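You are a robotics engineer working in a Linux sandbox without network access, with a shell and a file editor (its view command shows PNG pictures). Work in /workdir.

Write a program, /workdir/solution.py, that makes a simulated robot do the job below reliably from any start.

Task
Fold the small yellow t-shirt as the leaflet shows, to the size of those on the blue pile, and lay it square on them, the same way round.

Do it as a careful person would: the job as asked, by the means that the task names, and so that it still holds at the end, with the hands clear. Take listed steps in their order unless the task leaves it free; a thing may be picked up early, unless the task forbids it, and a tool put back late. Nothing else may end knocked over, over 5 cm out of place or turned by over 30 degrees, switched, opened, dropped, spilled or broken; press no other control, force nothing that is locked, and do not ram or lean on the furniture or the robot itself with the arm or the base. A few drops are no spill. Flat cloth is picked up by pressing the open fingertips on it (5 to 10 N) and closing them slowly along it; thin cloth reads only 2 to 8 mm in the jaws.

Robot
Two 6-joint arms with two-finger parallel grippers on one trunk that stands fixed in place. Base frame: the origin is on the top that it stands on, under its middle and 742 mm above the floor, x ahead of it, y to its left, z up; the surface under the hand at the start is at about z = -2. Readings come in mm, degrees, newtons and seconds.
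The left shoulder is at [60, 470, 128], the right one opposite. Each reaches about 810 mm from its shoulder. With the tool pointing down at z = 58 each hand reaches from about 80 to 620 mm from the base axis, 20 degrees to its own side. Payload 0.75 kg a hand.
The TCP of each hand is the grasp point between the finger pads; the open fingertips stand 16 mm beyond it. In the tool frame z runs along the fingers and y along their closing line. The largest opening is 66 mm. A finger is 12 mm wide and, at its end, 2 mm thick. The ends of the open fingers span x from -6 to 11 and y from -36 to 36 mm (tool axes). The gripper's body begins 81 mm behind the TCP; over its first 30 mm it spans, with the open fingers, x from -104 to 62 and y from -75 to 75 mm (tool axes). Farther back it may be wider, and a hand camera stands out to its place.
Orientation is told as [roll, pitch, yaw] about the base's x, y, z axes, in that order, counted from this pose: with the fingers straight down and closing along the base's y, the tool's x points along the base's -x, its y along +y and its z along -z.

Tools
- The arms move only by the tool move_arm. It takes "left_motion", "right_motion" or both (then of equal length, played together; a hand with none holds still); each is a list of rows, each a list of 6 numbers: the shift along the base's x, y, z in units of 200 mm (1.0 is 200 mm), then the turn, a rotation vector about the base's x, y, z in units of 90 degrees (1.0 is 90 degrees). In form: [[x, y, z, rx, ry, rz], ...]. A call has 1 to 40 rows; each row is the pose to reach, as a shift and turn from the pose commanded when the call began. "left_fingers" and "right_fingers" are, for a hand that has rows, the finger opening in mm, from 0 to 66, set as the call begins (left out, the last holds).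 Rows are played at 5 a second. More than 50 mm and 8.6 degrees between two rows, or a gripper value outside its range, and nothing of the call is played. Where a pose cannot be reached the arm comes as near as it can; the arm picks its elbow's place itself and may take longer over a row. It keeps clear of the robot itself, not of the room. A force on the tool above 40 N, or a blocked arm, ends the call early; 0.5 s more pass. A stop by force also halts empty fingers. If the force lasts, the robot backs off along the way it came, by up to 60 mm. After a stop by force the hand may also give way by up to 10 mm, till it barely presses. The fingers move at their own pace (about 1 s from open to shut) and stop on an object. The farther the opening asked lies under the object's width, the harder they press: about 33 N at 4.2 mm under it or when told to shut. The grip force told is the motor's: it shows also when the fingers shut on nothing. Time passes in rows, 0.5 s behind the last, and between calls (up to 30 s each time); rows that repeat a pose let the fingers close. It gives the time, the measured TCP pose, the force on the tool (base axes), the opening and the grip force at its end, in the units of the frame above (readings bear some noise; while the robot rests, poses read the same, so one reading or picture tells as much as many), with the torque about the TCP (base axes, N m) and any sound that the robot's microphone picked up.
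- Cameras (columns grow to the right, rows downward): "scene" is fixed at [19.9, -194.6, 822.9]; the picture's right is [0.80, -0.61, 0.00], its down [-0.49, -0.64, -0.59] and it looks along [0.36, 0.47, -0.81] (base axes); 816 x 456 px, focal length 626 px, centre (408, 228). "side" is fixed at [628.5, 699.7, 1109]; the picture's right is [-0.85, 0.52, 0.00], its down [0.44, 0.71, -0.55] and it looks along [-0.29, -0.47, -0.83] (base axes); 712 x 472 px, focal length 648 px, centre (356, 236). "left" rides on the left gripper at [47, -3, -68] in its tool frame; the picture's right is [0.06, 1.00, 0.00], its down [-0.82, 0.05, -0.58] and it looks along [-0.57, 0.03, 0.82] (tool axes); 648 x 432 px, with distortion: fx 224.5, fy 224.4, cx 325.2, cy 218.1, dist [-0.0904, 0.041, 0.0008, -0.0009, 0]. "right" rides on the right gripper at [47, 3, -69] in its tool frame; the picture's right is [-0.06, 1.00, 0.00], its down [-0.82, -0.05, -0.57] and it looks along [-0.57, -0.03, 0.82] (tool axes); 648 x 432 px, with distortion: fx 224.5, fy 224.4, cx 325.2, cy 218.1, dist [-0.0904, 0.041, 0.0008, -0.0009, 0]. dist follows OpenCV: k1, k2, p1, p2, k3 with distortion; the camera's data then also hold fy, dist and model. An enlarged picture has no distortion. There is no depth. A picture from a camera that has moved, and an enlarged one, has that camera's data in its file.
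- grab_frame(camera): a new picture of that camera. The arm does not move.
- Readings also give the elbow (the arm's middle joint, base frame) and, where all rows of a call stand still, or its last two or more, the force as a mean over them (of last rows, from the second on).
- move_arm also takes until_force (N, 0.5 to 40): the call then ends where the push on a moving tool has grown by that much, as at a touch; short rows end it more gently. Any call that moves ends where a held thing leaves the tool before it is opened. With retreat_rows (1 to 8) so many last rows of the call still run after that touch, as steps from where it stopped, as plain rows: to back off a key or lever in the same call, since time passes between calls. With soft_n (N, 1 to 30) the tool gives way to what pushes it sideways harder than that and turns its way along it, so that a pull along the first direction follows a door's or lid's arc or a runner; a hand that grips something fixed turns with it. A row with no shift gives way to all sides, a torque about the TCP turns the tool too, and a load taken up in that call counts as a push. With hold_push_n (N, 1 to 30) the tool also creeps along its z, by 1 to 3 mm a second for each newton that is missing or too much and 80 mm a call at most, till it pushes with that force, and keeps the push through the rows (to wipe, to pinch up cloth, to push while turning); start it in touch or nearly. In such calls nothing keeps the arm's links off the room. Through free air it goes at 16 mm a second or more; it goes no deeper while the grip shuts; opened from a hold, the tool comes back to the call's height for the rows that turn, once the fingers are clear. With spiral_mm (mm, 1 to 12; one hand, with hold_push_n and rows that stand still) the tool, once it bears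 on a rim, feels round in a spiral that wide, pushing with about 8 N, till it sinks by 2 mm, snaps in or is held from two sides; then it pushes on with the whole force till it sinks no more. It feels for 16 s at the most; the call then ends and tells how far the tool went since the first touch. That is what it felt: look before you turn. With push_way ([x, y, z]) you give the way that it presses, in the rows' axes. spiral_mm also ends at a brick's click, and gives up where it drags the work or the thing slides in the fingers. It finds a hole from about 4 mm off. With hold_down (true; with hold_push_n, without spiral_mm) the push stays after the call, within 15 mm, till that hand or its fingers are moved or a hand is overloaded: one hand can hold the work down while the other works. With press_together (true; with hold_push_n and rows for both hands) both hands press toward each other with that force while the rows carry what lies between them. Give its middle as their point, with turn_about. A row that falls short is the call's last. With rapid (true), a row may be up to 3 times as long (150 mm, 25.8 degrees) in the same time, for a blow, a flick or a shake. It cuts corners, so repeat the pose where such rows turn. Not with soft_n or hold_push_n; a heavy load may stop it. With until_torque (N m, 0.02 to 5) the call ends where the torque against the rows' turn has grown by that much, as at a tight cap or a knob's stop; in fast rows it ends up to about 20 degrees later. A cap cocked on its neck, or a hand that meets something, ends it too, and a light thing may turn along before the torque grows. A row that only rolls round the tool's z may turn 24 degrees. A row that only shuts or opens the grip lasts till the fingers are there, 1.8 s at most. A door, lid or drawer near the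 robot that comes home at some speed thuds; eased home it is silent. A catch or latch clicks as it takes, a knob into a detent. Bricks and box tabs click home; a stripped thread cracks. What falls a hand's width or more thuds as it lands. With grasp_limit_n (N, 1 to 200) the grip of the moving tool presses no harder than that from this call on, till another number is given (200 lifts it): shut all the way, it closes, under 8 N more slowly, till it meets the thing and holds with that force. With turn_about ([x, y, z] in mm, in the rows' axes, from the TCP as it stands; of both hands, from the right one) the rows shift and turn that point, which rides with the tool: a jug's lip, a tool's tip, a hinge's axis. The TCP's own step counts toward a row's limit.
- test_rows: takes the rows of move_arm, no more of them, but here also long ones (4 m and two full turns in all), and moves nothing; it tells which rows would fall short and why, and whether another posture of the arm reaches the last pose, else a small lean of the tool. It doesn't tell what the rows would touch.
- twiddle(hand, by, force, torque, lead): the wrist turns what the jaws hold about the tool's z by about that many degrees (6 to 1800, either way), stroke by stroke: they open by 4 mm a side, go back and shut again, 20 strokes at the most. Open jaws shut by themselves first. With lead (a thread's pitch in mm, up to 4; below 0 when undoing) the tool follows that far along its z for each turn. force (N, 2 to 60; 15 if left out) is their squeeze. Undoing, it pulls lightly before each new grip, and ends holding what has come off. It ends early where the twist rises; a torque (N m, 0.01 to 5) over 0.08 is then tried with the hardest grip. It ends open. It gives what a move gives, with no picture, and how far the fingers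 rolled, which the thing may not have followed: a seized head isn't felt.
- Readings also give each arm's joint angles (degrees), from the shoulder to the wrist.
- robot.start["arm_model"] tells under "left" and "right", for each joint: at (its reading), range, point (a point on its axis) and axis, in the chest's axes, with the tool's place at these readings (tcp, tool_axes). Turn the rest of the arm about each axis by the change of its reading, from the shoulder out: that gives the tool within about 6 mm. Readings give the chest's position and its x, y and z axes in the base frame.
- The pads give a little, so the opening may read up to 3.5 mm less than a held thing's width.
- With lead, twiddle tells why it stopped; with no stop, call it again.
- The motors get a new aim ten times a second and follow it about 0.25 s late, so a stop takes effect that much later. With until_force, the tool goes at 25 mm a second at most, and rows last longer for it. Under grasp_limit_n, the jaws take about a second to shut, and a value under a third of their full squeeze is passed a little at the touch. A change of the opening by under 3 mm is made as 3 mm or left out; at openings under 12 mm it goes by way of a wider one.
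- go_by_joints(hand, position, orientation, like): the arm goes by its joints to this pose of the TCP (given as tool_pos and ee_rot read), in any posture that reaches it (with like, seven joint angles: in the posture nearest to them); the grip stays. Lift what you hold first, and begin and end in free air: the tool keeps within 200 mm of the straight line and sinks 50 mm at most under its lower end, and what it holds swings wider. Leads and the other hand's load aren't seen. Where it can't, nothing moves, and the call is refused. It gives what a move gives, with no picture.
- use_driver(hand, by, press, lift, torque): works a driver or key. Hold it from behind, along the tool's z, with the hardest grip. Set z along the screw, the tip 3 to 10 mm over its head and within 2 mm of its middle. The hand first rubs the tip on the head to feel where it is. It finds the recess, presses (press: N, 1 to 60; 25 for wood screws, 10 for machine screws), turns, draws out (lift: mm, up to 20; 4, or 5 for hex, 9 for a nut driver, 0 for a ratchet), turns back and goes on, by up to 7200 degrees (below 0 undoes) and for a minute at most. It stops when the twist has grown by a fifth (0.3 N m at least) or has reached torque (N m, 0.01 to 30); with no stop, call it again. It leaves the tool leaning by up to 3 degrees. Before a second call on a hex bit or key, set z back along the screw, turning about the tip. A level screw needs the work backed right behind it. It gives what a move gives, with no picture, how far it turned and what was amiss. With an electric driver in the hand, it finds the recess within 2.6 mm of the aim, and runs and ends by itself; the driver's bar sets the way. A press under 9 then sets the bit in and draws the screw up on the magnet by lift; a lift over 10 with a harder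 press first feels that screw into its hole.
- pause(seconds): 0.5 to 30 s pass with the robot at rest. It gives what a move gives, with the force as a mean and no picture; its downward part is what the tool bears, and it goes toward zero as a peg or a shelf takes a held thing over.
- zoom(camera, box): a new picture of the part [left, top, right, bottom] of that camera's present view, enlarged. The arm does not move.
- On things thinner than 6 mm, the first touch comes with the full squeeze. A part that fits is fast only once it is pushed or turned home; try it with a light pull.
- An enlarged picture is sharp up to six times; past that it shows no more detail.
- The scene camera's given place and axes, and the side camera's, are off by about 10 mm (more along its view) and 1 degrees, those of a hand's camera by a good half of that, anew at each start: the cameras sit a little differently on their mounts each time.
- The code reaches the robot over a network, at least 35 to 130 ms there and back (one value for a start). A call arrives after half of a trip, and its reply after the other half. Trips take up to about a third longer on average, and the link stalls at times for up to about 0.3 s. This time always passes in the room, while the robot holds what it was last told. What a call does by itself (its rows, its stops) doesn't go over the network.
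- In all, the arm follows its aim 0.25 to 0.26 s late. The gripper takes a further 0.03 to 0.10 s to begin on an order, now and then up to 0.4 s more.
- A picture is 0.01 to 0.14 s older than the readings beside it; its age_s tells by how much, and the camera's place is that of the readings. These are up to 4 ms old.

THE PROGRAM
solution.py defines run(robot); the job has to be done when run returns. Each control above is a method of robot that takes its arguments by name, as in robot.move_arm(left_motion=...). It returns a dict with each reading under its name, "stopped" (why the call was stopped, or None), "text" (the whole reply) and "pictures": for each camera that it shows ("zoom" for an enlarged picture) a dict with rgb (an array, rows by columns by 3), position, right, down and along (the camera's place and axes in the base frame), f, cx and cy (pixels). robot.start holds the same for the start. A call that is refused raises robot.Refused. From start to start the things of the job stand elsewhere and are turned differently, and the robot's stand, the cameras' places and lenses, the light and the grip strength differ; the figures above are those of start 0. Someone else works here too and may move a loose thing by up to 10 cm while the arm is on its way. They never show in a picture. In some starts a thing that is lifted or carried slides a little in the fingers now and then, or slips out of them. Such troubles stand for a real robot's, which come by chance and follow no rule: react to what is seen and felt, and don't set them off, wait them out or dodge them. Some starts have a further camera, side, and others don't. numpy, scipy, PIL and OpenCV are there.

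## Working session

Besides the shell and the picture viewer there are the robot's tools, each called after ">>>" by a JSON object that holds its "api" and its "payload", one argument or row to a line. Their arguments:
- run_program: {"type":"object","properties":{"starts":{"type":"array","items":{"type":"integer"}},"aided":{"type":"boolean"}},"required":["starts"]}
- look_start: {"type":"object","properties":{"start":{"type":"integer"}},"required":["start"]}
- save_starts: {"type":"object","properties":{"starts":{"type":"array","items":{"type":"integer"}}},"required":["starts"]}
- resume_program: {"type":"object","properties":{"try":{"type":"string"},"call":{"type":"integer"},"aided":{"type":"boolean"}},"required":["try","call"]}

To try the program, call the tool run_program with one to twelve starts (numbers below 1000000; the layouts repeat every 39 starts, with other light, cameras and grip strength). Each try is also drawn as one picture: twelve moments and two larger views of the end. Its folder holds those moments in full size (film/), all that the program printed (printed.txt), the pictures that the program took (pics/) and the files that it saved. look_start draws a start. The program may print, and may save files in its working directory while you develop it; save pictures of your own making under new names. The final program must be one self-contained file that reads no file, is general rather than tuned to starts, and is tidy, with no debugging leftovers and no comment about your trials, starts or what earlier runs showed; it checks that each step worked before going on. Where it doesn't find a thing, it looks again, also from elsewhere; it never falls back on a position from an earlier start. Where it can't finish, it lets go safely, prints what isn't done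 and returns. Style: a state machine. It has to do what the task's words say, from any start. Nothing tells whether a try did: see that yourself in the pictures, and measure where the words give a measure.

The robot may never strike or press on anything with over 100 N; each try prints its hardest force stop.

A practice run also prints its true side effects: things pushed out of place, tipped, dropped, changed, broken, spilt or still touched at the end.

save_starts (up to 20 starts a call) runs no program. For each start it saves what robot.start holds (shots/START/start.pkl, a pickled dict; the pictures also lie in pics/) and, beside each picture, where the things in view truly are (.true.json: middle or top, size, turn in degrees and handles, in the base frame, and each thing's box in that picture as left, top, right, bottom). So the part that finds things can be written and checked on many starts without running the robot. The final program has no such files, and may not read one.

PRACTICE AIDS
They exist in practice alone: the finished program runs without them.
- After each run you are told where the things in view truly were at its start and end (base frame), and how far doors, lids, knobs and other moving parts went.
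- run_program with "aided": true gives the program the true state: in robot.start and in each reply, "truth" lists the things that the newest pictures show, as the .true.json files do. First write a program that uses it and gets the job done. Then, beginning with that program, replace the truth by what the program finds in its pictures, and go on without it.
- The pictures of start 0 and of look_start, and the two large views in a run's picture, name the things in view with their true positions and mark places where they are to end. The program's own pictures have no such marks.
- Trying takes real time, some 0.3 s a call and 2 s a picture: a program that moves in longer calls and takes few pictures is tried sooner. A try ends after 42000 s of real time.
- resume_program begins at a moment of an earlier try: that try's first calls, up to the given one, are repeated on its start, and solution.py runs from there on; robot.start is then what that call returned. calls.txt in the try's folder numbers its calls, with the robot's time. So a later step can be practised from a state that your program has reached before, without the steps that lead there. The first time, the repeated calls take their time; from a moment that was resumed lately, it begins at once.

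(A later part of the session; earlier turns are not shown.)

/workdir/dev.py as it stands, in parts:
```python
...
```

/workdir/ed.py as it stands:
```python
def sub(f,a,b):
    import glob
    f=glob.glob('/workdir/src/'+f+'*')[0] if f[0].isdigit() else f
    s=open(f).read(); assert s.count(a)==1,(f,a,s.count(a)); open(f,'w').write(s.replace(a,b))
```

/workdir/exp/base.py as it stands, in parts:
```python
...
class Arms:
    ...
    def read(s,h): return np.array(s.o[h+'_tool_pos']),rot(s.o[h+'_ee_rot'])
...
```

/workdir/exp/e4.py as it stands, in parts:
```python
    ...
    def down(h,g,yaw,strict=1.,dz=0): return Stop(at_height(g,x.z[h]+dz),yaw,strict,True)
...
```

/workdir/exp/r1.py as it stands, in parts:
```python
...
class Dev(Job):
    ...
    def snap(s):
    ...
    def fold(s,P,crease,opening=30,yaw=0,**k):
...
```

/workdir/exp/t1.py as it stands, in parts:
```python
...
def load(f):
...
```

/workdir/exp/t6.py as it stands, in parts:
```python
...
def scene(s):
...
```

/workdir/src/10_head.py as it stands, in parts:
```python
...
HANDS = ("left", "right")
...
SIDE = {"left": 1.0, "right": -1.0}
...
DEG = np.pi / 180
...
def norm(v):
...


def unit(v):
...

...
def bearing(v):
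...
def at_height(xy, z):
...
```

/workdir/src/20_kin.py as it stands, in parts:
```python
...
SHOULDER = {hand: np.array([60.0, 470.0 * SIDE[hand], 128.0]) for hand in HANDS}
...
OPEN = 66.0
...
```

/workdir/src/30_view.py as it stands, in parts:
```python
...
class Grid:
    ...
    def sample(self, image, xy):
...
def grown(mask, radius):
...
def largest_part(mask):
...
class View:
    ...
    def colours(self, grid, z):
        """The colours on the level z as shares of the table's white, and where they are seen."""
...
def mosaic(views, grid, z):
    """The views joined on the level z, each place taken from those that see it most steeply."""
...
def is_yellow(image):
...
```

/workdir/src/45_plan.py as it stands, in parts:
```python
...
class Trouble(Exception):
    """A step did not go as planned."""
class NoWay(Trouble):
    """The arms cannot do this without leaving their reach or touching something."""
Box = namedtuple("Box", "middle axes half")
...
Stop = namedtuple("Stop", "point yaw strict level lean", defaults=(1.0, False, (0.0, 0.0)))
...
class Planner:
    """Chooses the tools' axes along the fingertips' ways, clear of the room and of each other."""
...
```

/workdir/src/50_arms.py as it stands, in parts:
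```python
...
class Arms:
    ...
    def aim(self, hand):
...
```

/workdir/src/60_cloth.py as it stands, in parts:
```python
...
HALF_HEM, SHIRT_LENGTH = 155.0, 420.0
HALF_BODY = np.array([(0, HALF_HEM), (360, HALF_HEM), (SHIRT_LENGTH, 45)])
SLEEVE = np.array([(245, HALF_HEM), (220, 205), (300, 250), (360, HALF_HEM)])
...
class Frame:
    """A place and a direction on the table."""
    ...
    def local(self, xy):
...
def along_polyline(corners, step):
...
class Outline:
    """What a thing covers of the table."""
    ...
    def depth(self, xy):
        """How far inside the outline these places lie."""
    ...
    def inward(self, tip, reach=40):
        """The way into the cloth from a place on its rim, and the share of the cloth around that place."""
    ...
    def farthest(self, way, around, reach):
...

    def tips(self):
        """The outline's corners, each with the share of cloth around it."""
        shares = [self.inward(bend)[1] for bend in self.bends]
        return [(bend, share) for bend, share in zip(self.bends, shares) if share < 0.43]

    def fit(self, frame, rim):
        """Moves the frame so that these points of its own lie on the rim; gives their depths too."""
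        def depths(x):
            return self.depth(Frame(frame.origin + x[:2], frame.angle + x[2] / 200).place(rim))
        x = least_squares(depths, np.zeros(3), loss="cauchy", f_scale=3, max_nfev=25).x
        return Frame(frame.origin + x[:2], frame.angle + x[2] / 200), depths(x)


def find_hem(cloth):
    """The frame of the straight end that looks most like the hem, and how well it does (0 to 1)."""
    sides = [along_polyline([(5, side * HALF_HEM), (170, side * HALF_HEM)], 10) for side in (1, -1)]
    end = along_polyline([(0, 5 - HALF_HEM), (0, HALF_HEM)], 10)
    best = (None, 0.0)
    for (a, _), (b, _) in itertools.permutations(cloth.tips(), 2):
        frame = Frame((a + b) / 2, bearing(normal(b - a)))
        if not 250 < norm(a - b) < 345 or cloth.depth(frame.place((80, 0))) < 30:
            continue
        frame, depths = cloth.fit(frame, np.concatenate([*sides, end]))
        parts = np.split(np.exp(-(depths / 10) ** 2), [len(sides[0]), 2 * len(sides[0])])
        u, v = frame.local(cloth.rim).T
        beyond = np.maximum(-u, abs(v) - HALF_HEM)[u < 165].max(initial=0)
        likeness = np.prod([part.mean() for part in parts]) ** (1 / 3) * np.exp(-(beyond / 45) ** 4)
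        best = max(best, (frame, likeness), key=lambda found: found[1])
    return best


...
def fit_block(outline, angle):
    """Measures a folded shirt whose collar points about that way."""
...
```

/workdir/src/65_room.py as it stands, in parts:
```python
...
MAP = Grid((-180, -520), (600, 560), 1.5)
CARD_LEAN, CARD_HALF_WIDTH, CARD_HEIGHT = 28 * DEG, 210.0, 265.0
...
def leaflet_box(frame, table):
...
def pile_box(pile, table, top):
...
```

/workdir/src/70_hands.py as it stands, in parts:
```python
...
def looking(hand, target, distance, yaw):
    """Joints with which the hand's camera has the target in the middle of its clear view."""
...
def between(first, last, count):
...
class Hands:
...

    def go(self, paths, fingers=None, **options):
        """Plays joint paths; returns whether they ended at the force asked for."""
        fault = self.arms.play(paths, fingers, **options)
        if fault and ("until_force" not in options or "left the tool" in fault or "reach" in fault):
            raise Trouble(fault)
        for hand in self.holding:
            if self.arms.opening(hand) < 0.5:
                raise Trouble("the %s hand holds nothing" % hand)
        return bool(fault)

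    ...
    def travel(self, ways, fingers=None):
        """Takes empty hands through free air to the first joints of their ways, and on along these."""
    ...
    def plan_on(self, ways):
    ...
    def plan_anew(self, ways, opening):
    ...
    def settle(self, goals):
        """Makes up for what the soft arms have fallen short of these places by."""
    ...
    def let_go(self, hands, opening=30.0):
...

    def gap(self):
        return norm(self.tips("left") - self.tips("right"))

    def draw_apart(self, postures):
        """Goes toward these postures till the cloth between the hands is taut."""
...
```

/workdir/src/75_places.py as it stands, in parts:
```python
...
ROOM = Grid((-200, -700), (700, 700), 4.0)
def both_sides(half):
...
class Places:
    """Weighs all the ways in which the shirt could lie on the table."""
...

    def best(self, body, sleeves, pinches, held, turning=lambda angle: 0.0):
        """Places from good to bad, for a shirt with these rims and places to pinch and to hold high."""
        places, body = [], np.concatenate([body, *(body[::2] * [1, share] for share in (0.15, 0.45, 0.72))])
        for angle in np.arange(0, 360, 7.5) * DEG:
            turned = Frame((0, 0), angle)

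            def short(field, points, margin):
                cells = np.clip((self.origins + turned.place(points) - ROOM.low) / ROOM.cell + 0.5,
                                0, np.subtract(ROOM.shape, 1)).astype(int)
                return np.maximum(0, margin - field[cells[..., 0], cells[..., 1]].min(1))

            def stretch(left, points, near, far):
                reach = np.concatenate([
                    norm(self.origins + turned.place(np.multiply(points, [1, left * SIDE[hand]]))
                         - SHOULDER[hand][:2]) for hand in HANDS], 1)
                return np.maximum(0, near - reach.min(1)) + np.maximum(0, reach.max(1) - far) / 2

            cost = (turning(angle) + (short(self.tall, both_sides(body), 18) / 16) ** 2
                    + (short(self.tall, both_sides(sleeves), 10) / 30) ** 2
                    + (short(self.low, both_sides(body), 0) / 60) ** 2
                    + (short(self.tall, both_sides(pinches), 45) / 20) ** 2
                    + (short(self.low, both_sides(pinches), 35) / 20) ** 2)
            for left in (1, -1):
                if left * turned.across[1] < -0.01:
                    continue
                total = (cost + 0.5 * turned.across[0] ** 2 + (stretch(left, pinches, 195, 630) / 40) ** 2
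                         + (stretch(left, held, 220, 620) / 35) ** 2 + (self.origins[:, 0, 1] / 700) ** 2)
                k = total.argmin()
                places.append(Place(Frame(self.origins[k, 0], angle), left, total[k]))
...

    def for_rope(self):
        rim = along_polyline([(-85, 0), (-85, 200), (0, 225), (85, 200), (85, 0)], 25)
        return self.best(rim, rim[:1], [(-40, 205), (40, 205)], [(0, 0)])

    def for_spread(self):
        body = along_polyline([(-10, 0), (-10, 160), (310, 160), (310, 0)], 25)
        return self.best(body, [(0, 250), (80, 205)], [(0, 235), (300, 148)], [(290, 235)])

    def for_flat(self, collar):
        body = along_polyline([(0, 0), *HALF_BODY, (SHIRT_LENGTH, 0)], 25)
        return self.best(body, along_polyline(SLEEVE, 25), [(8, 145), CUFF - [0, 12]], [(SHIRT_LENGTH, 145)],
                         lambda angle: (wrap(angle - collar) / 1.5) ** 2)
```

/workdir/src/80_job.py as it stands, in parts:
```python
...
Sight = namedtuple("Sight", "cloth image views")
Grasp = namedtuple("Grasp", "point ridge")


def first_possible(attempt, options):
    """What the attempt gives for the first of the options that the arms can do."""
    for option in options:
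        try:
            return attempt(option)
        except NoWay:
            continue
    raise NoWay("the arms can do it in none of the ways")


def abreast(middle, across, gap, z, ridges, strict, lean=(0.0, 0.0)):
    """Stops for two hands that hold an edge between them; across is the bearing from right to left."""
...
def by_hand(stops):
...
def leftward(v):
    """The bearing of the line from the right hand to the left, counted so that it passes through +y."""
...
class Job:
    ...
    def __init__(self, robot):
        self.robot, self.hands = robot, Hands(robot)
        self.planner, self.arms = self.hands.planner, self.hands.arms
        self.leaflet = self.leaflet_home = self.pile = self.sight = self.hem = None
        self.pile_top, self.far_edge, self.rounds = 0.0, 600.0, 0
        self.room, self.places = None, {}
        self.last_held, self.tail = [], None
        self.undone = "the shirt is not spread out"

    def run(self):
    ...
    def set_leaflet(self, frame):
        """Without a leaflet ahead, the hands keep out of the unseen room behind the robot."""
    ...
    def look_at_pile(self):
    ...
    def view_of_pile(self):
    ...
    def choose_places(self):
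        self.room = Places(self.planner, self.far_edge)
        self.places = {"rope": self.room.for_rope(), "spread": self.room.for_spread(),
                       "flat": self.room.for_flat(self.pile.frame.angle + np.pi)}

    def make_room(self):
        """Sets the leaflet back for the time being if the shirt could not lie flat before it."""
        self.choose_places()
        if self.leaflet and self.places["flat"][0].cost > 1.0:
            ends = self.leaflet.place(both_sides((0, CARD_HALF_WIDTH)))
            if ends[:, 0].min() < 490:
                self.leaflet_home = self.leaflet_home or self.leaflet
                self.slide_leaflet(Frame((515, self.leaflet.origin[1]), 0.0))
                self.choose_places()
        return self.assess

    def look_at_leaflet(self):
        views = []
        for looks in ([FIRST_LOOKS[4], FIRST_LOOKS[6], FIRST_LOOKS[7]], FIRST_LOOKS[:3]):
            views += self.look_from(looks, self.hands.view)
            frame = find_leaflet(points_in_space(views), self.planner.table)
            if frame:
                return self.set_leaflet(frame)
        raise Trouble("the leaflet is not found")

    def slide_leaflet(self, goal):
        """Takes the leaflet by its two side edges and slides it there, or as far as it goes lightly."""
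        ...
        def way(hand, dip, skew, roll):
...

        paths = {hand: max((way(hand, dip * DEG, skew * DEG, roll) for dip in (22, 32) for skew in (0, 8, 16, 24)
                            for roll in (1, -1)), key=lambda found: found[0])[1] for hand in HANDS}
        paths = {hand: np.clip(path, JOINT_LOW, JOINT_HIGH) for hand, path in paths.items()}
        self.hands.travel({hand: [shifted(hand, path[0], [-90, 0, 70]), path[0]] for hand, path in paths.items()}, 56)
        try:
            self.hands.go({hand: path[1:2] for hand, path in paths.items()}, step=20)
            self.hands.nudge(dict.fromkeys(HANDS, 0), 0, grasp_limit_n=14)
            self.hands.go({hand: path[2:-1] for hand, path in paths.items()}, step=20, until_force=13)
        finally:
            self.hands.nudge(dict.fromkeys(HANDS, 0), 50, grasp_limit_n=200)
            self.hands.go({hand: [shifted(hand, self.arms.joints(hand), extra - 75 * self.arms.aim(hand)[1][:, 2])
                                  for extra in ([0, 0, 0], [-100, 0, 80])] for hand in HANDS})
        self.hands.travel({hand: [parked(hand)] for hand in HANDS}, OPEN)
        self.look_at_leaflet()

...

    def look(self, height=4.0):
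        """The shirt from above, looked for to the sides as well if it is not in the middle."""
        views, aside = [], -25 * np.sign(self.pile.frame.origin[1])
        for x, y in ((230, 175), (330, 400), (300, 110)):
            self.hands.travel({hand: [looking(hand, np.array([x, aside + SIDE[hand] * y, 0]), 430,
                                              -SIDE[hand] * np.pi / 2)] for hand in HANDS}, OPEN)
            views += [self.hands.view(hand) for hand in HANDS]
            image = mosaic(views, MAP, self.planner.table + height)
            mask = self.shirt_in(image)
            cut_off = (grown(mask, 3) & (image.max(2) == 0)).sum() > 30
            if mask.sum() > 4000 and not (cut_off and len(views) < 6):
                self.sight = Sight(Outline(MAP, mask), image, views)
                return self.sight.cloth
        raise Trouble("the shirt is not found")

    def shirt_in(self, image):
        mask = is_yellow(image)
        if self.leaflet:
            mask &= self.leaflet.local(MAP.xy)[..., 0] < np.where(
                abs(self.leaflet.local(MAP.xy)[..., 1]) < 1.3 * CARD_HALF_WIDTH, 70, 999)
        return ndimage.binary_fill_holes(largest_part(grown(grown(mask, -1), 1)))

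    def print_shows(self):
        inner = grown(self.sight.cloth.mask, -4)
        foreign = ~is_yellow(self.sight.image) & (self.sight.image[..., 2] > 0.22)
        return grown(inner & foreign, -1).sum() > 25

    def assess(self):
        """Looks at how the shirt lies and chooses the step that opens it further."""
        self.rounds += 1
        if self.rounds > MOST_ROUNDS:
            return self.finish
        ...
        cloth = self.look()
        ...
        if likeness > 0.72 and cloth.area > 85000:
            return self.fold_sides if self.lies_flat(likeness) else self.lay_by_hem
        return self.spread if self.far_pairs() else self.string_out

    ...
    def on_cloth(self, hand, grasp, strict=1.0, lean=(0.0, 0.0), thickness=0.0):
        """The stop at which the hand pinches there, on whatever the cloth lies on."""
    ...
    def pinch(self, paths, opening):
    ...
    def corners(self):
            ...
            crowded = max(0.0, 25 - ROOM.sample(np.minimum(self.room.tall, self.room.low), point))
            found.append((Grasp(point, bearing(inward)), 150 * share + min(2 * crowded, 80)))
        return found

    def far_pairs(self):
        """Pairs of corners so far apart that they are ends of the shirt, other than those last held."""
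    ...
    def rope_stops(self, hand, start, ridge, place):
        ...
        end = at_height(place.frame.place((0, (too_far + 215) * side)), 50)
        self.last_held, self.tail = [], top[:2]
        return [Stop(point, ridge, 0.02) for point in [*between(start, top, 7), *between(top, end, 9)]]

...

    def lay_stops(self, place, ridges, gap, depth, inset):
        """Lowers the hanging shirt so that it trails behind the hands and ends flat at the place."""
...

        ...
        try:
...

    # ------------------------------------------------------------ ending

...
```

View /workdir/v/a.png

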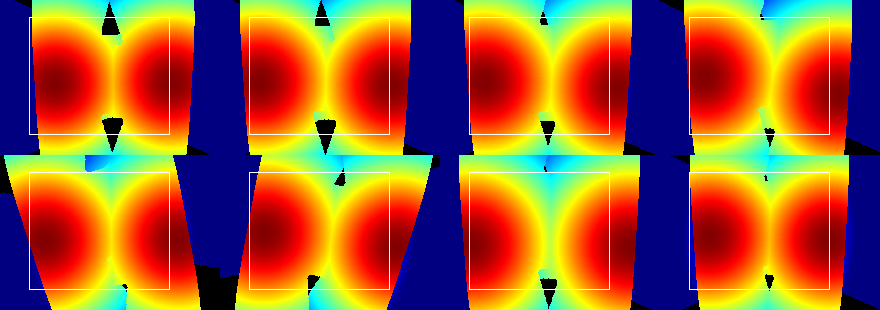

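```bash
cd /workdir && for s in 1031 1020 1050 1036 1024; do echo $s; tac runs/010_start$s/notes.txt | sed -n '/> fold_sides/,/> lay_by_hem/p' | tac | grep -v "pic\|ROUND\|!!" | grep "w[0-9]\.\|truth" | sed 's/ rows / /;s/s\/[0-9]*//' | cut -c1-125; done
```

```text
1031
#68 83.2 1 l:[63 99 -4] F[ 0.  -2.4 10.3] w1.8/25 r:[  93 -205    2] F[ 0.4  2.7 10.6] w2.3/25 
#69 86.8 15 l:[480 -15 424] F[ 0.5 -1.5  1.3] w1.6/25 r:[ 442 -282  434] F[-4.6 -1.5 -5.9] w2.2/25 
#70 88.1 1 l:[486 -14 406] F[-2.8  3.8 -2.7] w1.6/25 r:[ 447 -282  424] F[4.7 2.  5.9] w2.2/25 stopped in row 1 (left hand): 
#71 88.9 1 l:[487 -15 399] F[ 3.2 -3.9  2.7] w1.6/25 r:[ 445 -287  425] F[3.8 2.1 5.1] w2.2/24 
#72 90.3 2 l:[485 -14 401] F[ 2.  -1.8  2.7] w1.6/25 r:[ 438 -290  430] F[2.3 1.1 3. ] w2.2/25 stopped in row 2 (left hand): 
#73 91.1 1 l:[487 -14 387] F[ 2.5 -5.   2.4] w1.6/26 r:[ 441 -294  426] F[3.1 2.3 3.9] w2.2/25 
#74 92.3 3 l:[487 -14 387] F[-0.5  0.9 -0.3] w1.6/25 r:[ 437 -294  429] F[-4.2 -2.2 -4.9] w2.2/25 stopped in row 2 (right han
#75 93.1 1 l:[489 -15 373] F[ 3.8 -4.7  3. ] w1.6/25 r:[ 439 -299  428] F[2.1 2.1 3.5] w2.2/25 
#76 97.7 19 l:[68 63  2] F[ 1.3 -3.  -0.5] w1.6/25 r:[  38 -239   12] F[0.8 0.5 0.8] w2.2/25 
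  truth own [[19, -239, 13], [58, 68, 7], [374, 92, 2], [371, -294, 20]] neck [452.0, -141.0, -3.0] open 0.93 top 23.0 {}
1020
#121 177.5 1 l:[341 321   1] F[ 0.8 -1.1 11. ] w2.2/29 r:[ 66 242   3] F[ 2.2  6.2 11.1] w3.0/29 
#122 181.3 15 l:[ 37 251 439] F[ 0.9  1.2 -4.6] w2.2/29 r:[ 32 -11 429] F[-1.2  0.4 -1.3] w3.0/29 
#123 182.6 2 l:[ 37 251 439] F[ 0.1 -0.2 -0.9] w2.2/28 r:[ 32 -15 431] F[ 0.2 -2.9 -4. ] w3.0/29 stopped in row 2 (right hand
#124 183.4 1 l:[ 37 251 439] F[-0.5 -2.7  3.1] w2.2/29 r:[ 32 -14 423] F[0.  4.9 4.6] w3.0/29 
#125 184.5 2 l:[ 38 256 432] F[-0.3 -2.5  2.4] w2.2/29 r:[ 33 -19 422] F[0.5 4.  3.6] w3.0/29 
#126 189.2 19 l:[439 256   7] F[-3.6  1.6  1.5] w1.9/28 r:[439 -22   4] F[-0.3  2.9  9.8] w2.6/28 
  truth own [[443, 274, 24], [427, -38, 8], [135, -77, 23], [144, 277, 1]] neck [56.0, 99.0, 3.0] open 0.86 top 30.0 {}
1050
#139 193.6 1 l:[336 312  -2] F[ 0.1 -1.  11.2] w1.9/34 r:[ 65 219   1] F[ 1.   9.4 13. ] w1.9/33 
#140 197.3 15 l:[ 65 236 436] F[-0.3  1.3 -3.6] w1.6/33 r:[ 54 -37 427] F[-1.1  4.3  3.5] w1.9/33 
#141 198.4 2 l:[ 64 244 434] F[ 0.4 -1.9  0.6] w1.6/33 r:[ 54 -48 425] F[-0.7  6.1  5.2] w1.9/33 
#142 203.1 19 l:[470 246   7] F[-2.8  0.3 -0.2] w1.6/33 r:[467 -56   9] F[0.7 2.2 1.4] w1.9/33 
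  truth own [[479, 221, 9], [491, -68, 7], [191, -141, 3], [124, 223, 13]] neck [78.0, 71.0, 2.0] open 0.87 top 22.0 {}
1036
#146 219.3 1 l:[463  73  -5] F[ 1.  -1.9  8.5] w2.2/33 r:[202 168  -2] F[4.  5.6 7.4] w3.2/5 
#147 222.9 15 l:[101 240 449] F[ 0.3 -0.1 -2.6] w2.2/33 r:[ 64 -28 448] F[-0.7 -4.5 -5.3] w2.9/5 
#148 224.2 2 l:[102 251 444] F[ 1.3 -2.1  2.4] w2.2/33 r:[ 61 -38 442] F[ 1.3 -1.8 -2.9] w2.9/4 
#149 228.9 19 l:[507 196  19] F[-3.6  2.1  0.1] w2.2/33 r:[464 -94  15] F[-4.8 -3.6 -0.5] w2.9/4 
  truth own [[529, 192, 6], [507, -104, 7], [177, -144, 33], [175, 231, 23]] neck [105.0, 86.0, -6.0] open 0.92 top 36.0 {}
1024
#88 115.3 1 l:[162 132   3] F[0.6 1.5 6.6] w2.2/32 r:[ 195 -155    3] F[0.1 1.7 8.4] w2.2/32 
#89 119.0 15 l:[351 299 438] F[-1.6  1.7 -3.5] w2.2/32 r:[107 225 432] F[-0.9  1.3  1.9] w2.2/32 
#90 120.3 2 l:[359 301 437] F[-1.   0.  -1.4] w2.2/32 r:[ 99 230 415] F[-0.4 -3.7 -2.8] w2.2/32 stopped in row 2 (right hand)
#91 121.1 1 l:[360 303 440] F[-3.2  1.4 -4.5] w2.2/32 r:[ 98 232 403] F[-0.3  6.   2.9] w2.2/32 
#92 122.3 2 l:[360 298 435] F[-0.8 -1.2 -1.4] w2.2/32 r:[ 97 230 408] F[0.6 7.4 2.5] w2.2/32 
#93 127.1 20 l:[461 -98   8] F[-3.9  6.   3.8] w2.2/32 r:[ 196 -181   30] F[1.3 1.2 0.9] w2.2/32 
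  truth own [[466, -95, 25], [200, -179, 22], [29, 100, 6], [374, 194, 13]] neck [236.0, 234.0, 0.0] open 0.85 top 33.0 {}
```

```bash
cd /workdir && python3 - <<'E'
from ed import sub
import re
# ---- hem finder with width and shear
sub('60','''    def fit(self, frame, rim):
        """Moves the frame so that these points of its own lie on the rim; gives their depths too."""
        def depths(x):
            return self.depth(Frame(frame.origin + x[:2], frame.angle + x[2] / 200).place(rim))
        x = least_squares(depths, np.zeros(3), loss="cauchy", f_scale=3, max_nfev=25).x
        return Frame(frame.origin + x[:2], frame.angle + x[2] / 200), depths(x)
''','''    def fit(self, frame, rim, stiffness=10.0):
        """Moves the frame so that these points of its own, a little sheared or widened, lie on the rim.

        Gives the frame and the points' depths.
        """
        def misfit(x):
            bent = rim + np.outer(rim[:, 1], x[3:]) / HALF_HEM
            return np.r_[self.depth(Frame(frame.origin + x[:2], frame.angle + x[2] / 200).place(bent)),
                         np.tile(x[3:], 20) * stiffness / 10]
        x = least_squares(misfit, np.zeros(5), loss="cauchy", f_scale=3, max_nfev=30).x
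        return Frame(frame.origin + x[:2], frame.angle + x[2] / 200), misfit(x)[:len(rim)]
''')
sub('60','cloth.fit(frame, np.concatenate([*sides, end]))','cloth.fit(frame, np.concatenate([*sides, end]), 1.5)')
sub('60','''    def tips(self):''','''    def inside(self, near, inset):
        """The place this far inside the rim, where the rim is nearest."""
        edge = self.rim[norm(self.rim - near).argmin()]
        return edge + inset * self.inward(edge, 20)[0]

    def tips(self):''')
# ---- places
sub('75','''    def best(self, body, sleeves, pinches, held, turning=lambda angle: 0.0):''','''    def best(self, body, sleeves, pinches, held, angles=np.arange(0, 360, 7.5) * DEG):''')
sub('75','for angle in np.arange(0, 360, 7.5) * DEG:\n','for angle in angles:\n')
sub('75','cost = (turning(angle) + (short','cost = ((short')
sub('75','(short(self.tall, both_sides(pinches), 45) / 20) ** 2','(short(self.tall, both_sides(pinches), 36) / 12) ** 2')
s=open('src/75_places.py').read(); s=s[:s.index('    def for_rope')]+'''    def for_rope(self):
        rim = along_polyline([(-100, 0), (-100, 215), (0, 250), (100, 215), (100, 0)], 25)
        return self.best(rim, rim[:1], [(-40, 205), (40, 205)], [(0, 0)])

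    def for_spread(self):
        body = along_polyline([(-15, 0), (-15, 200), (255, 200), (255, 0)], 25)
        return self.best(body, [(0, 255), (60, 225)], [(0, 235), (230, 148)], [(220, 235)])

    def for_turning(self):
        body = along_polyline([(0, 0), (0, HALF_HEM), (310, HALF_HEM), (310, 0)], 25)
        return self.best(body, [(230, 200), (300, 200)], [(8, 145)], [(300, 145)], np.array([90, 270]) * DEG)

    def for_flat(self, collar_far):
        """Both hands have to reach each side: the farther hand takes the end next to the robot."""
        body = along_polyline([(0, 0), *HALF_BODY[:2], (395, 90), (395, 0)], 25)
        soft = [*along_polyline(SLEEVE, 25), HALF_BODY[2], (SHIRT_LENGTH, 0)]
        across = (30, -147) if collar_far else (350, -147)
        return self.best(body, soft, [(8, 145), (8, 60), (345, 147), (345, 35), across], [(SHIRT_LENGTH, 145)],
                         (np.arange(-30, 31, 5) + (0 if collar_far else 180)) * DEG)

'''
open('src/75_places.py','w').write(s)
# ---- job
sub('80','''"flat": self.room.for_flat(self.pile.frame.angle + np.pi)}''','''"turning": self.room.for_turning(), "flat": self.room.for_flat(self.pile.frame.along[0] < 0)}''')
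sub('80','''        if self.leaflet and self.places["flat"][0].cost > 1.0:
            ends = self.leaflet.place(both_sides((0, CARD_HALF_WIDTH)))
            if ends[:, 0].min() < 490:
                self.leaflet_home = self.leaflet_home or self.leaflet
                self.slide_leaflet(Frame((515, self.leaflet.origin[1]), 0.0))
                self.choose_places()
        return self.assess
''','''        if self.leaflet:
            now, back = self.leaflet, Frame((520, self.leaflet.origin[1]), 0.0)
            self.set_leaflet(back)
            gain = self.places["flat"][0].cost - Places(self.planner, self.far_edge).for_flat(False)[0].cost
            self.set_leaflet(now)
            if gain > 0.8:
                self.leaflet_home = self.leaflet_home or now
                self.slide_leaflet(back)
                self.choose_places()
        return self.assess
''')
sub('80','''            if frame:
                return self.set_leaflet(frame)
''','''            if frame:
                sideways = frame.local(self.leaflet.origin)[1]
                return self.set_leaflet(Frame(frame.place((0, sideways * (abs(sideways) < 55))), frame.angle))
''')
sub('80','''    def look_at_leaflet(self):
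''','''    def look_at_leaflet(self):
        """The pictures tell its sideways place poorly, so there the hands' feel counts unless it is far off."""
''')
sub('80','''            self.hands.go({hand: path[2:-1] for hand, path in paths.items()}, step=20, until_force=13)
''','''            held = self.leaflet.local(self.hands.middle())
            self.hands.go({hand: path[2:-1] for hand, path in paths.items()}, step=20, until_force=13)
            angle = bearing(self.hands.tips("left") - self.hands.tips("right")) - np.pi / 2
            self.set_leaflet(Frame(Frame(self.hands.middle(), angle).place(-held), angle))
''')
sub('70','''    def gap(self):
        return norm(self.tips("left") - self.tips("right"))
''','''    def middle(self):
        return (self.tips("left") + self.tips("right"))[:2] / 2

    def gap(self):
        return norm((self.tips("left") - self.tips("right"))[:2])
''')
s=open('src/80_job.py').read()
def cut(s,a,b,new): i=s.index(a); j=s.index(b,i); return s[:i]+new+s[j:]
s=cut(s,'    def look(self','    def print_shows','''    def look(self, height=4.0):
        """The shirt from above, looked for farther afield if it is not in the middle."""
        views, aside = [], -40 * np.sign(self.pile.frame.origin[1])
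        for x, y in ((245, 155), (330, 400), (180, 170)):
            self.hands.travel({hand: [looking(hand, np.array([x, aside + SIDE[hand] * y, 0]), 450,
                                              -SIDE[hand] * np.pi / 2)] for hand in HANDS}, OPEN)
            views += [self.hands.view(hand) for hand in HANDS]
            mask, seen = self.shirt_in(views, self.planner.table + height)
            if mask.sum() > 4000 and ((grown(mask, 3) & ~seen).sum() < 50 or len(views) == 6):
                self.sight = Sight(Outline(MAP, mask), mosaic(views, MAP, self.planner.table + height), views)
                return self.sight.cloth
        raise Trouble("the shirt is not found")

    def shirt_in(self, views, z):
        """The cells of the map that are yellow in all the views that show them well, and those shown."""
        mask, seen = True, False
        for view in views:
            image, clear = view.colours(MAP, z)
            clear &= unit(view.position - at_height(MAP.xy, z))[..., 2] > 0.62
            mask, seen = mask & (is_yellow(image) | ~clear), seen | clear
        if self.leaflet:
            u, v = np.moveaxis(self.leaflet.local(MAP.xy), -1, 0)
            mask &= (u < 70) | (abs(v) > 1.3 * CARD_HALF_WIDTH)
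        return ndimage.binary_fill_holes(largest_part(grown(grown(mask & seen, -1), 1))), seen

''')
s=cut(s,'    def lay_stops','    # ------------------------------------------------------------ ending','''    def lay_stops(self, place, ridges, gap, lay):
        """Lowers the hanging shirt so that it trails behind the hands and ends flat at the place."""
        flat = max(24, lay.hang - lay.trail + 20)
        track = [(lay.trail + 12, lay.hang + 25), *np.linspace((lay.trail, lay.hang - 20), (38, flat), 9), (8, 9)]
        return [abreast(place.frame.place((u, 0)), leftward(place.left * place.frame.across), gap,
                        self.planner.table + z, ridges, 0.1 if z > 150 else 1.0, lay.lean * place.frame.along * (z < 150))
                for u, z in track]

    def plan_lift(self, grasps, place, gap, lay, lean=(0.0, 0.0)):
        """Plans the whole of picking up two corners, drawing them apart and laying the shirt at the place."""
        line = grasps["left"].point - grasps["right"].point
        start = np.r_[grasps["right"].point + line / 2, leftward(line), min(gap, norm(line)), 70]
        end = np.r_[place.frame.place((lay.trail + 12, 0)), leftward(place.left * place.frame.across), gap, lay.hang + 25]
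        ridges = {hand: grasps[hand].ridge - start[2] for hand in HANDS}
        shares = np.linspace(0, 1, 7)[:, None] ** [1.6, 1.6, 1.3, 1, 0.8]
        stops = [{hand: self.on_cloth(hand, grasps[hand], 1.0, lean) for hand in HANDS}]
        stops += [abreast(x[:2], *x[2:], ridges, 0.1) for x in start + shares * (end - start)]
        stops += self.lay_stops(place, ridges, lay.gap, lay)
        paths = self.hands.plan_anew(by_hand(stops), lay.opening)[0]
        return {hand: path[:9] for hand, path in paths.items()}, ridges, place

    def lay_down(self, place, ridges, gap, lay):
        stops = self.lay_stops(place, ridges, gap, lay)
        self.hands.go(self.hands.plan_on(by_hand(stops)), step=60)
        self.hands.settle({hand: stop.point for hand, stop in stops[-1].items()})
        self.last_held = [self.hands.tips(hand)[:2] for hand in HANDS]
        self.tail, self.swap = place.frame.place((lay.trail + 100, 0)), lay is TURNING
        self.hands.let_go(HANDS)
        return self.assess

    def spread(self):
        """Hangs the shirt between two far corners and lays it down broadside."""
        def plan(option):
            grasps, place = option
            return self.plan_lift(grasps, place, min(norm(grasps["left"].point - grasps["right"].point) - 15, 420), SPREAD)

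        try:
            paths, ridges, place = first_possible(plan, itertools.product(self.far_pairs()[:4], self.places["spread"][:4]))
        except NoWay:
            return self.string_out
        paths = self.pinch(paths, SPREAD.opening)
        self.hands.go({hand: [*path[:-1], 0.85 * path[-2] + 0.15 * path[-1]] for hand, path in paths.items()}, step=70)
        self.hands.draw_apart({hand: path[-1] for hand, path in paths.items()})
        return self.lay_down(place, ridges, min(self.hands.gap() + 2, SPREAD.gap), SPREAD)

    def lay_by_hem(self):
        """Hangs the shirt from the hem's corners and lays it flat, face down.

        Where the arms would have to cross for that, it is first laid down a quarter turn round.
        """
        cloth, hem, places = self.sight.cloth, self.hem, self.places["flat"]

        def grasp(side):
            outward = unit(side * hem.across - hem.along)
            corner = cloth.farthest(outward, hem.place((0, side * HALF_HEM)), 45)
            return Grasp(corner - self.HEM_INSET * outward, hem.angle + side * self.HEM_SLANT)

        def plan(option):
            lay, place, left = option
            if left * hem.across[1] < -0.45:
                raise NoWay("the arms would cross")
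            grasps = {"left": grasp(left), "right": grasp(-left)}
            return *self.plan_lift(grasps, place, lay.gap - 20, lay, self.HEM_LEAN * hem.along), lay

        lefts = [np.sign(hem.across[1]), -np.sign(hem.across[1])]
        if self.print_shows():
            lefts = [-places[0].left]
        elif self.swap:
            lefts = [-np.sign(hem.local(self.last_held[0])[1])]
        options = [(FLAT, place, left) for left in lefts for place in places[:8] if place.cost < places[0].cost + 3]
        options += [(TURNING, place, left) for place in self.places["turning"] for left in (1, -1)]
        try:
            paths, ridges, place, lay = first_possible(plan, options)
        except NoWay:
            return self.string_out
        paths = self.pinch(paths, lay.opening)
        gap = min(self.hands.gap() + 12, lay.gap)
        self.hands.go({hand: path[:-1] for hand, path in paths.items()}, step=70)
        return self.lay_down(place, ridges, gap, lay)

    # ------------------------------------------------------------ folding

    def arc(self, hand, start, crease, fold, ridge, drag=(0.0, 0.0)):
        """Stops that take a pinched edge over the crease, after drawing the whole shirt along by the drag."""
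        u, v = crease.local(start)
        end, level = -u - fold.allowance, self.hands.level[hand]

        def stop(angle, shift):
            place = crease.place(((u + end) / 2 - (end - u) / 2 * np.cos(angle), v)) + shift
            return Stop(at_height(place, level + fold.height * angle / np.pi - fold.rise * u * np.sin(angle)),
                        ridge, 1.0, False, fold.lean * np.cos(angle) * crease.along)

        angles = between(0, np.pi, 5 if u > -100 else 9)
        return [stop(angles[0], 0.0), *(stop(angle, drag) for angle in angles)]

    def plan_fold(self, points, crease, fold, drag=(0.0, 0.0)):
        """Joint paths for the easiest way to share out these points among the hands."""
        plans, ridge = [], crease.angle + fold.ridge
        for hands in itertools.permutations(HANDS, len(points)):
            ways = {hand: [self.on_cloth(hand, Grasp(point, ridge), 1.0, fold.lean * crease.along),
                           *self.arc(hand, point, crease, fold, ridge, drag)] for hand, point in zip(hands, points)}
            try:
                plans.append(self.hands.plan_anew(ways, fold.opening))
            except NoWay:
                continue
        if not plans:
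            raise NoWay("the hands cannot make the fold where the shirt lies")
        return min(plans, key=lambda plan: plan[1])[0]

    def fold_over(self, paths, crease, fold, drag=(0.0, 0.0)):
        hands = self.hands
        self.pinch(paths, fold.opening)
        ways = {hand: self.arc(hand, hands.tips(hand), crease, fold, hands.ridge(hand), drag) for hand in paths}
        hands.go(hands.plan_on(ways), step=35)
        hands.settle({hand: way[-1].point for hand, way in ways.items()})
        hands.let_go(paths, 22)

    def side_crease(self, side):
        return Frame(self.hem.place((0, side * self.pile.width / 2)), self.hem.angle - side * np.pi / 2)

    def fold_side(self):
        """Folds one side in by its two ends: first the pile's side, drawn so near that both hands reach the other."""
        self.undone = "the sides are not folded in"
        cloth, hem, drag = self.sight.cloth, self.hem, np.zeros(2)
        side = -self.folded[0] if self.folded else np.sign(hem.local(self.pile.frame.origin)[1])
        if not self.folded:
            far_hand = "left" if self.pile.frame.origin[1] > 0 else "right"
            reach = norm(hem.place([(30, -side * 147), (350, -side * 147)]) - SHOULDER[far_hand][:2]).min()
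            edge = hem.place(along_polyline([(0, side * 115), (370, side * 115), (400, side * 70)], 15))
            for length in np.arange(15, min(reach - self.EASY_REACH, 120), 5):
                if ROOM.sample(self.room.tall, edge + length * side * hem.across).min() < self.DRAG_CLEAR:
                    break
                drag = length * side * hem.across
        shoulder = cloth.rim[abs(hem.local(cloth.rim) - [360, side * 147]).dot([0.1, 1]).argmin()]
        points = [cloth.inside(hem.place((28, side * HALF_HEM)), 8), shoulder - self.SHOULDER_INSET * hem.along]
        self.fold_over(self.plan_fold(points, self.side_crease(side), SIDE_FOLD, drag), self.side_crease(side), SIDE_FOLD, drag)
        self.hem = Frame(hem.origin + drag, hem.angle)
        self.folded.append(side)
        return self.check_side

    def check_side(self):
        """Finds the first crease anew, since the shirt is measured from it."""
        cloth, first, half = self.look(7), self.folded[0], self.pile.width / 2
        rim = np.r_[along_polyline([(20, first * half), (210, first * half)], 8), along_polyline([(0, -70), (0, 70)], 16)]
        self.hem, depths = cloth.fit(self.hem, rim)
        if np.median(abs(depths)) > 6:
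            raise Trouble("the side did not fold straight")
        return self.fold_sleeve

    def fold_sleeve(self):
        """Turns the sleeve, which has trailed out over the crease, in on the shirt's back."""
        cloth, hem, side = self.sight.cloth, self.hem, self.folded[-1]
        tip = cloth.farthest(side * hem.across, hem.place((300, side * 120)), 75)
        u, v = hem.local(tip + 10 * cloth.inward(tip, 25)[0]) * [1, side]
        if v > self.pile.width / 2:
            end = self.pile.width - self.SLEEVE_REACH
            crease = Frame(hem.place((0, side * (v + end) / 2)), hem.angle - side * np.pi / 2)
            self.fold_over(self.plan_fold([hem.place((u, side * v))], crease, SLEEVE_FOLD), crease, SLEEVE_FOLD)
            self.look(7)
        return self.fold_hem if len(self.folded) == 2 else self.fold_side

    def fold_hem(self):
        self.undone = "the hem is not folded up"
        cloth = self.sight.cloth
        strip = self.strip = fit_block(cloth, self.hem.angle)
        crease = Frame(strip.frame.place((SHIRT_LENGTH - self.pile.length + self.SHORTER, 0)), strip.frame.angle)
        points = [cloth.inside(strip.frame.place((0, side * 62)), 9) for side in (1, -1)]
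        self.fold_over(self.plan_fold(points, crease, HEM_FOLD), crease, HEM_FOLD)
        return self.carry_to_pile

    def carry_to_pile(self):
        """Hangs the packet from its folded end and lays it on the pile the other side up."""
        self.undone = "the shirt is not on the pile"
        self.look_at_pile()
        packet = self.packet = fit_block(self.look(12), self.hem.angle)
        hands, pile, top = self.hands, self.pile.frame, self.pile_top
        left = np.sign(packet.frame.across[1])
        first, last = leftward(left * packet.frame.across), leftward(-left * pile.across)
        gap, hang = self.CARRY_GAP, packet.length - 10
        ridges = {hand: self.CARRY_RIDGE * SIDE[hand] * left for hand in HANDS}
        lean = self.CARRY_LEAN
        stops = [{hand: self.on_cloth(hand, Grasp(packet.frame.place((self.CARRY_INSET, left * SIDE[hand] * gap / 2)),
                                                  first + ridges[hand]), 1.0, lean * packet.frame.along, 4) for hand in HANDS}]
        high = top + hang + 35
        for share in (0.15, 0.45, 0.75, 1):
            stops.append(abreast(packet.frame.place((10 + 0.7 * hang * share ** 1.5, 0)), first, gap, high * share,
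                                 ridges, 0.5, lean * (1 - share) * packet.frame.along))
        for x in between([*packet.frame.place((10 + 0.7 * hang, 0)), first], [*pile.place((hang + self.OVER + 8, 0)), last], 5):
            stops.append(abreast(x[:2], x[2], gap, high, ridges, 0.5))
        for share in np.linspace(0, 1, 8):
            u, z = self.LAY_END + (hang + self.OVER - self.LAY_END) * (1 - share), top + 18 + (hang - 18) * (1 - share ** 1.25)
            stops.append(abreast(pile.place((u, 0)), last, gap, z, ridges, 1.0, lean * share * pile.along))
        paths = self.pinch(hands.plan_anew(by_hand(stops), self.CARRY_OPENING)[0], self.CARRY_OPENING)
        hands.go({hand: path[:9] for hand, path in paths.items()})
        self.snap()
        hands.go({hand: path[9:] for hand, path in paths.items()}, step=30)
        hands.settle({hand: stop.point for hand, stop in stops[-1].items()})
        self.snap()
        hands.let_go(HANDS, 34)
        return self.check_pile

    def check_pile(self):
        views = [self.view_of_pile()]
        z = self.pile_top + 14
        self.sight = Sight(Outline(MAP, self.shirt_in(views, z)[0]), mosaic(views, MAP, z), views)
        self.packet = fit_block(self.sight.cloth, self.pile.frame.angle)
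        return self.finish

''')
s=s.replace('''Grasp = namedtuple("Grasp", "point ridge")
''','''Grasp = namedtuple("Grasp", "point ridge")

# Laying the shirt down with two hands: the fingers' opening for the pinch, the widest gap between the
# hands, how far the shirt hangs down, how much of it is trailed out flat, and the fingers' lean at the end.
Lay = namedtuple("Lay", "opening gap hang trail lean")
SPREAD, TURNING, FLAT = Lay(36, 470, 310, 245, 0.0), Lay(32, 285, 410, 300, 0.4), Lay(32, 296, 410, 410, 0.4)

# A fold: the fingers' opening, their yaw from the way over and their lean, the arc's rise as a share of
# its radius, the length that the round crease takes up, and the height at which the fingers let go.
Fold = namedtuple("Fold", "opening ridge lean rise allowance height")
SIDE_FOLD = Fold(30, np.pi / 2, 0.4, 0.9, 6, 14)
SLEEVE_FOLD = Fold(30, 0.0, 0.3, 0.85, 0, 18)
HEM_FOLD = Fold(32, np.pi / 2, 0.4, 0.75, 14, 28)
''').replace("self.last_held, self.tail = [], None\n","self.last_held, self.tail, self.swap, self.folded = [], None, False, []\n").replace("self.last_held, self.tail = [], top[:2]","self.last_held, self.tail, self.swap = [], top[:2], False")
s=s.replace("self.fold_sides if","self.fold_side if").replace('''        self.undone = "the shirt is not spread out"
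        cloth = self.look()''','''        self.undone, self.folded = "the shirt is not spread out", []
        cloth = self.look()''').replace("min(2 * crowded, 80)","min(5 * crowded, 200)")
open('src/80_job.py','w').write(s)
sub('70','''    def go(self, paths''','''    def ridge(self, hand):
        """The bearing of the ridge of cloth between the jaws."""
        return bearing(self.arms.aim(hand)[1][:, 1]) - np.pi / 2

    def go(self, paths''')
E
cat > exp/t7.py <<'E'
exec(open('dev.py').read())
seen=set()
for f in sorted(glob.glob(sys.argv[1]+'/o*.pkl')):
    t,im=pickle.load(open(f,'rb')); im=np.float32(im); m=ndimage.binary_fill_holes(largest_part(grown(grown(is_yellow(im),-1),1))); c=Outline(MAP,m)
    if c.area<75000 or t is None: continue
    fr,l=find_hem(c); o=np.array(t['own_corners'])[:2,:2]; e=norm(fr.origin-o.mean(0)) if fr else 999
    k=(f[14:18],round(l,1))
    if l>.25 and k not in seen: seen.add(k); print(f[14:-4],int(c.area/1000),round(l,2),int(e),end=' | ')
E
python3 exp/t7.py 'runs/010*'; cat > exp/t5.py <<'E'
exec(open('exp/t6.py').read().split("if __name__")[0])
for s in range(39):
    pile,leaf=scene(s)
    if pile is None: continue
    P=Planner(); P.things['pile']=pile_box(pile,0,40); far=600 if leaf else 435; cf=pile.frame.along[0]<0; mv=''
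    P.things['leaflet']=leaflet_box(leaf,0) if leaf else Box(np.array([-300,0,120]),np.eye(3),(200,400,150)); R=Places(P,far)
    if leaf:
        P.things['leaflet']=leaflet_box(Frame((520,leaf.origin[1]),0),0); R2=Places(P,far)
        if R.for_flat(cf)[0].cost-R2.for_flat(cf)[0].cost>.8: R=R2; mv='M'
    f=lambda p:f'{int(p.frame.origin[0])},{int(p.frame.origin[1])}@{round(p.frame.angle/DEG)}:{p.cost:.1f}'
    print(s,mv,*[f(x[0]) for x in(R.for_flat(cf),R.for_spread(),R.for_turning())])
E
echo; python3 exp/t5.py | paste - - -
```

```text
1019/o083 78 0.6 23 | 1019/o147 106 0.97 16 | 1019/o184 105 0.94 33 | 1019/o201 79 0.39 243 | 1020/o075 103 0.81 16 | 1020/o104 109 0.95 15 | 1020/o117 135 0.95 8 | 1024/o083 103 0.93 1 | 1024/o111 115 0.95 2 | 1024/o121 105 0.52 371 | 1025/o099 89 0.63 69 | 1025/o112 110 0.89 24 | 1025/o143 105 0.96 11 | 1031/o061 110 0.94 4 | 1033/o106 113 0.88 21 | 1035/o082 97 0.43 68 | 1035/o094 110 0.86 27 | 1035/o153 106 0.85 24 | 1036/o123 116 0.86 12 | 1036/o141 142 0.99 6 | 1036/o182 80 0.5 328 | 1037/o080 94 0.37 47 | 1037/o095 109 0.96 7 | 1037/o135 102 0.85 232 | 1050/o086 76 0.77 13 | 1050/o112 106 0.98 4 | 1050/o227 87 0.67 15 | 1051/o065 76 0.67 25 | 1051/o079 77 0.53 17 | 1051/o129 77 0.61 15 | 
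0  360,272@200:5.6 468,236@172:0.1 264,284@270:3.1	1 M 456,140@195:0.7 480,68@180:0.0 228,-124@90:0.9	2  60,-52@-10:2.2 108,-280@38:0.4 252,-232@90:1.4
3 M 384,260@200:2.9 192,260@345:0.2 288,-4@90:5.4	4 M 456,176@195:1.7 444,92@172:0.0 252,224@270:1.3	5 M 480,56@190:0.2 168,-4@0:0.0 240,-100@90:1.1
6  432,188@195:1.2 456,80@172:0.0 228,-112@90:0.9	7 M 444,200@195:1.6 480,8@180:0.0 276,248@270:1.8	8  384,260@200:4.2 468,212@172:0.1 252,8@90:6.1
9  60,-112@-5:2.7 108,-280@38:0.4 252,-268@90:2.4	10 M 468,104@190:0.2 204,-4@0:0.0 228,-100@90:1.1	11  444,116@185:1.6 420,68@172:0.0 228,-124@90:0.9
12  432,200@195:1.8 156,164@338:0.2 252,212@270:1.2	13  408,236@200:2.3 468,104@172:0.0 252,224@270:1.4	14 M 468,140@190:0.7 468,56@180:0.0 240,-100@90:1.1
15 M 384,260@200:2.7 216,200@352:0.1 276,272@270:2.6	16  72,-76@0:1.9 108,-280@38:0.4 252,-232@90:1.6	17  72,-40@0:1.3 144,-124@15:0.2 228,116@270:0.9
18  432,176@195:1.4 204,44@15:0.0 252,224@270:1.3	19  456,92@180:1.3 432,68@180:0.0 228,-124@90:0.9	20 M 468,140@190:0.7 468,56@180:0.0 228,-100@90:1.1
21 M 432,176@195:1.1 456,80@180:0.0 228,-112@90:0.9	22  432,188@195:1.2 420,44@165:0.0 228,-88@90:1.3	23 M 468,128@190:0.5 480,44@180:0.0 228,-100@90:1.1
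25 M 468,140@190:0.7 240,-4@0:0.0 252,224@270:1.3	26  432,212@195:1.9 432,92@172:0.0 252,224@270:1.3	27 M 420,224@195:2.4 468,140@172:0.0 252,260@270:2.0
28 M 456,164@195:1.0 468,-4@188:0.0 252,212@270:1.2	29  60,-100@0:2.1 108,-280@38:0.4 252,-244@90:1.6	30 M 432,188@195:1.2 480,80@180:0.0 216,-100@90:1.3
31  384,260@200:3.6 420,128@165:0.1 252,272@270:2.5	32  420,200@195:1.8 408,56@165:0.0 252,224@270:1.5	33 M 468,104@190:0.2 204,-4@0:0.0 228,-112@90:0.9
34  36,-112@-15:3.3 120,-280@38:0.4 252,-280@90:2.8	35 M 444,188@195:1.3 468,92@180:0.0 252,224@270:1.3	36 M 456,128@190:0.7 408,56@180:0.0 228,-124@90:0.9
37  60,-52@-10:2.2 312,-124@158:0.1 240,116@270:1.0	38 M 408,224@195:2.5 456,140@172:0.0 252,260@270:2.0	
```

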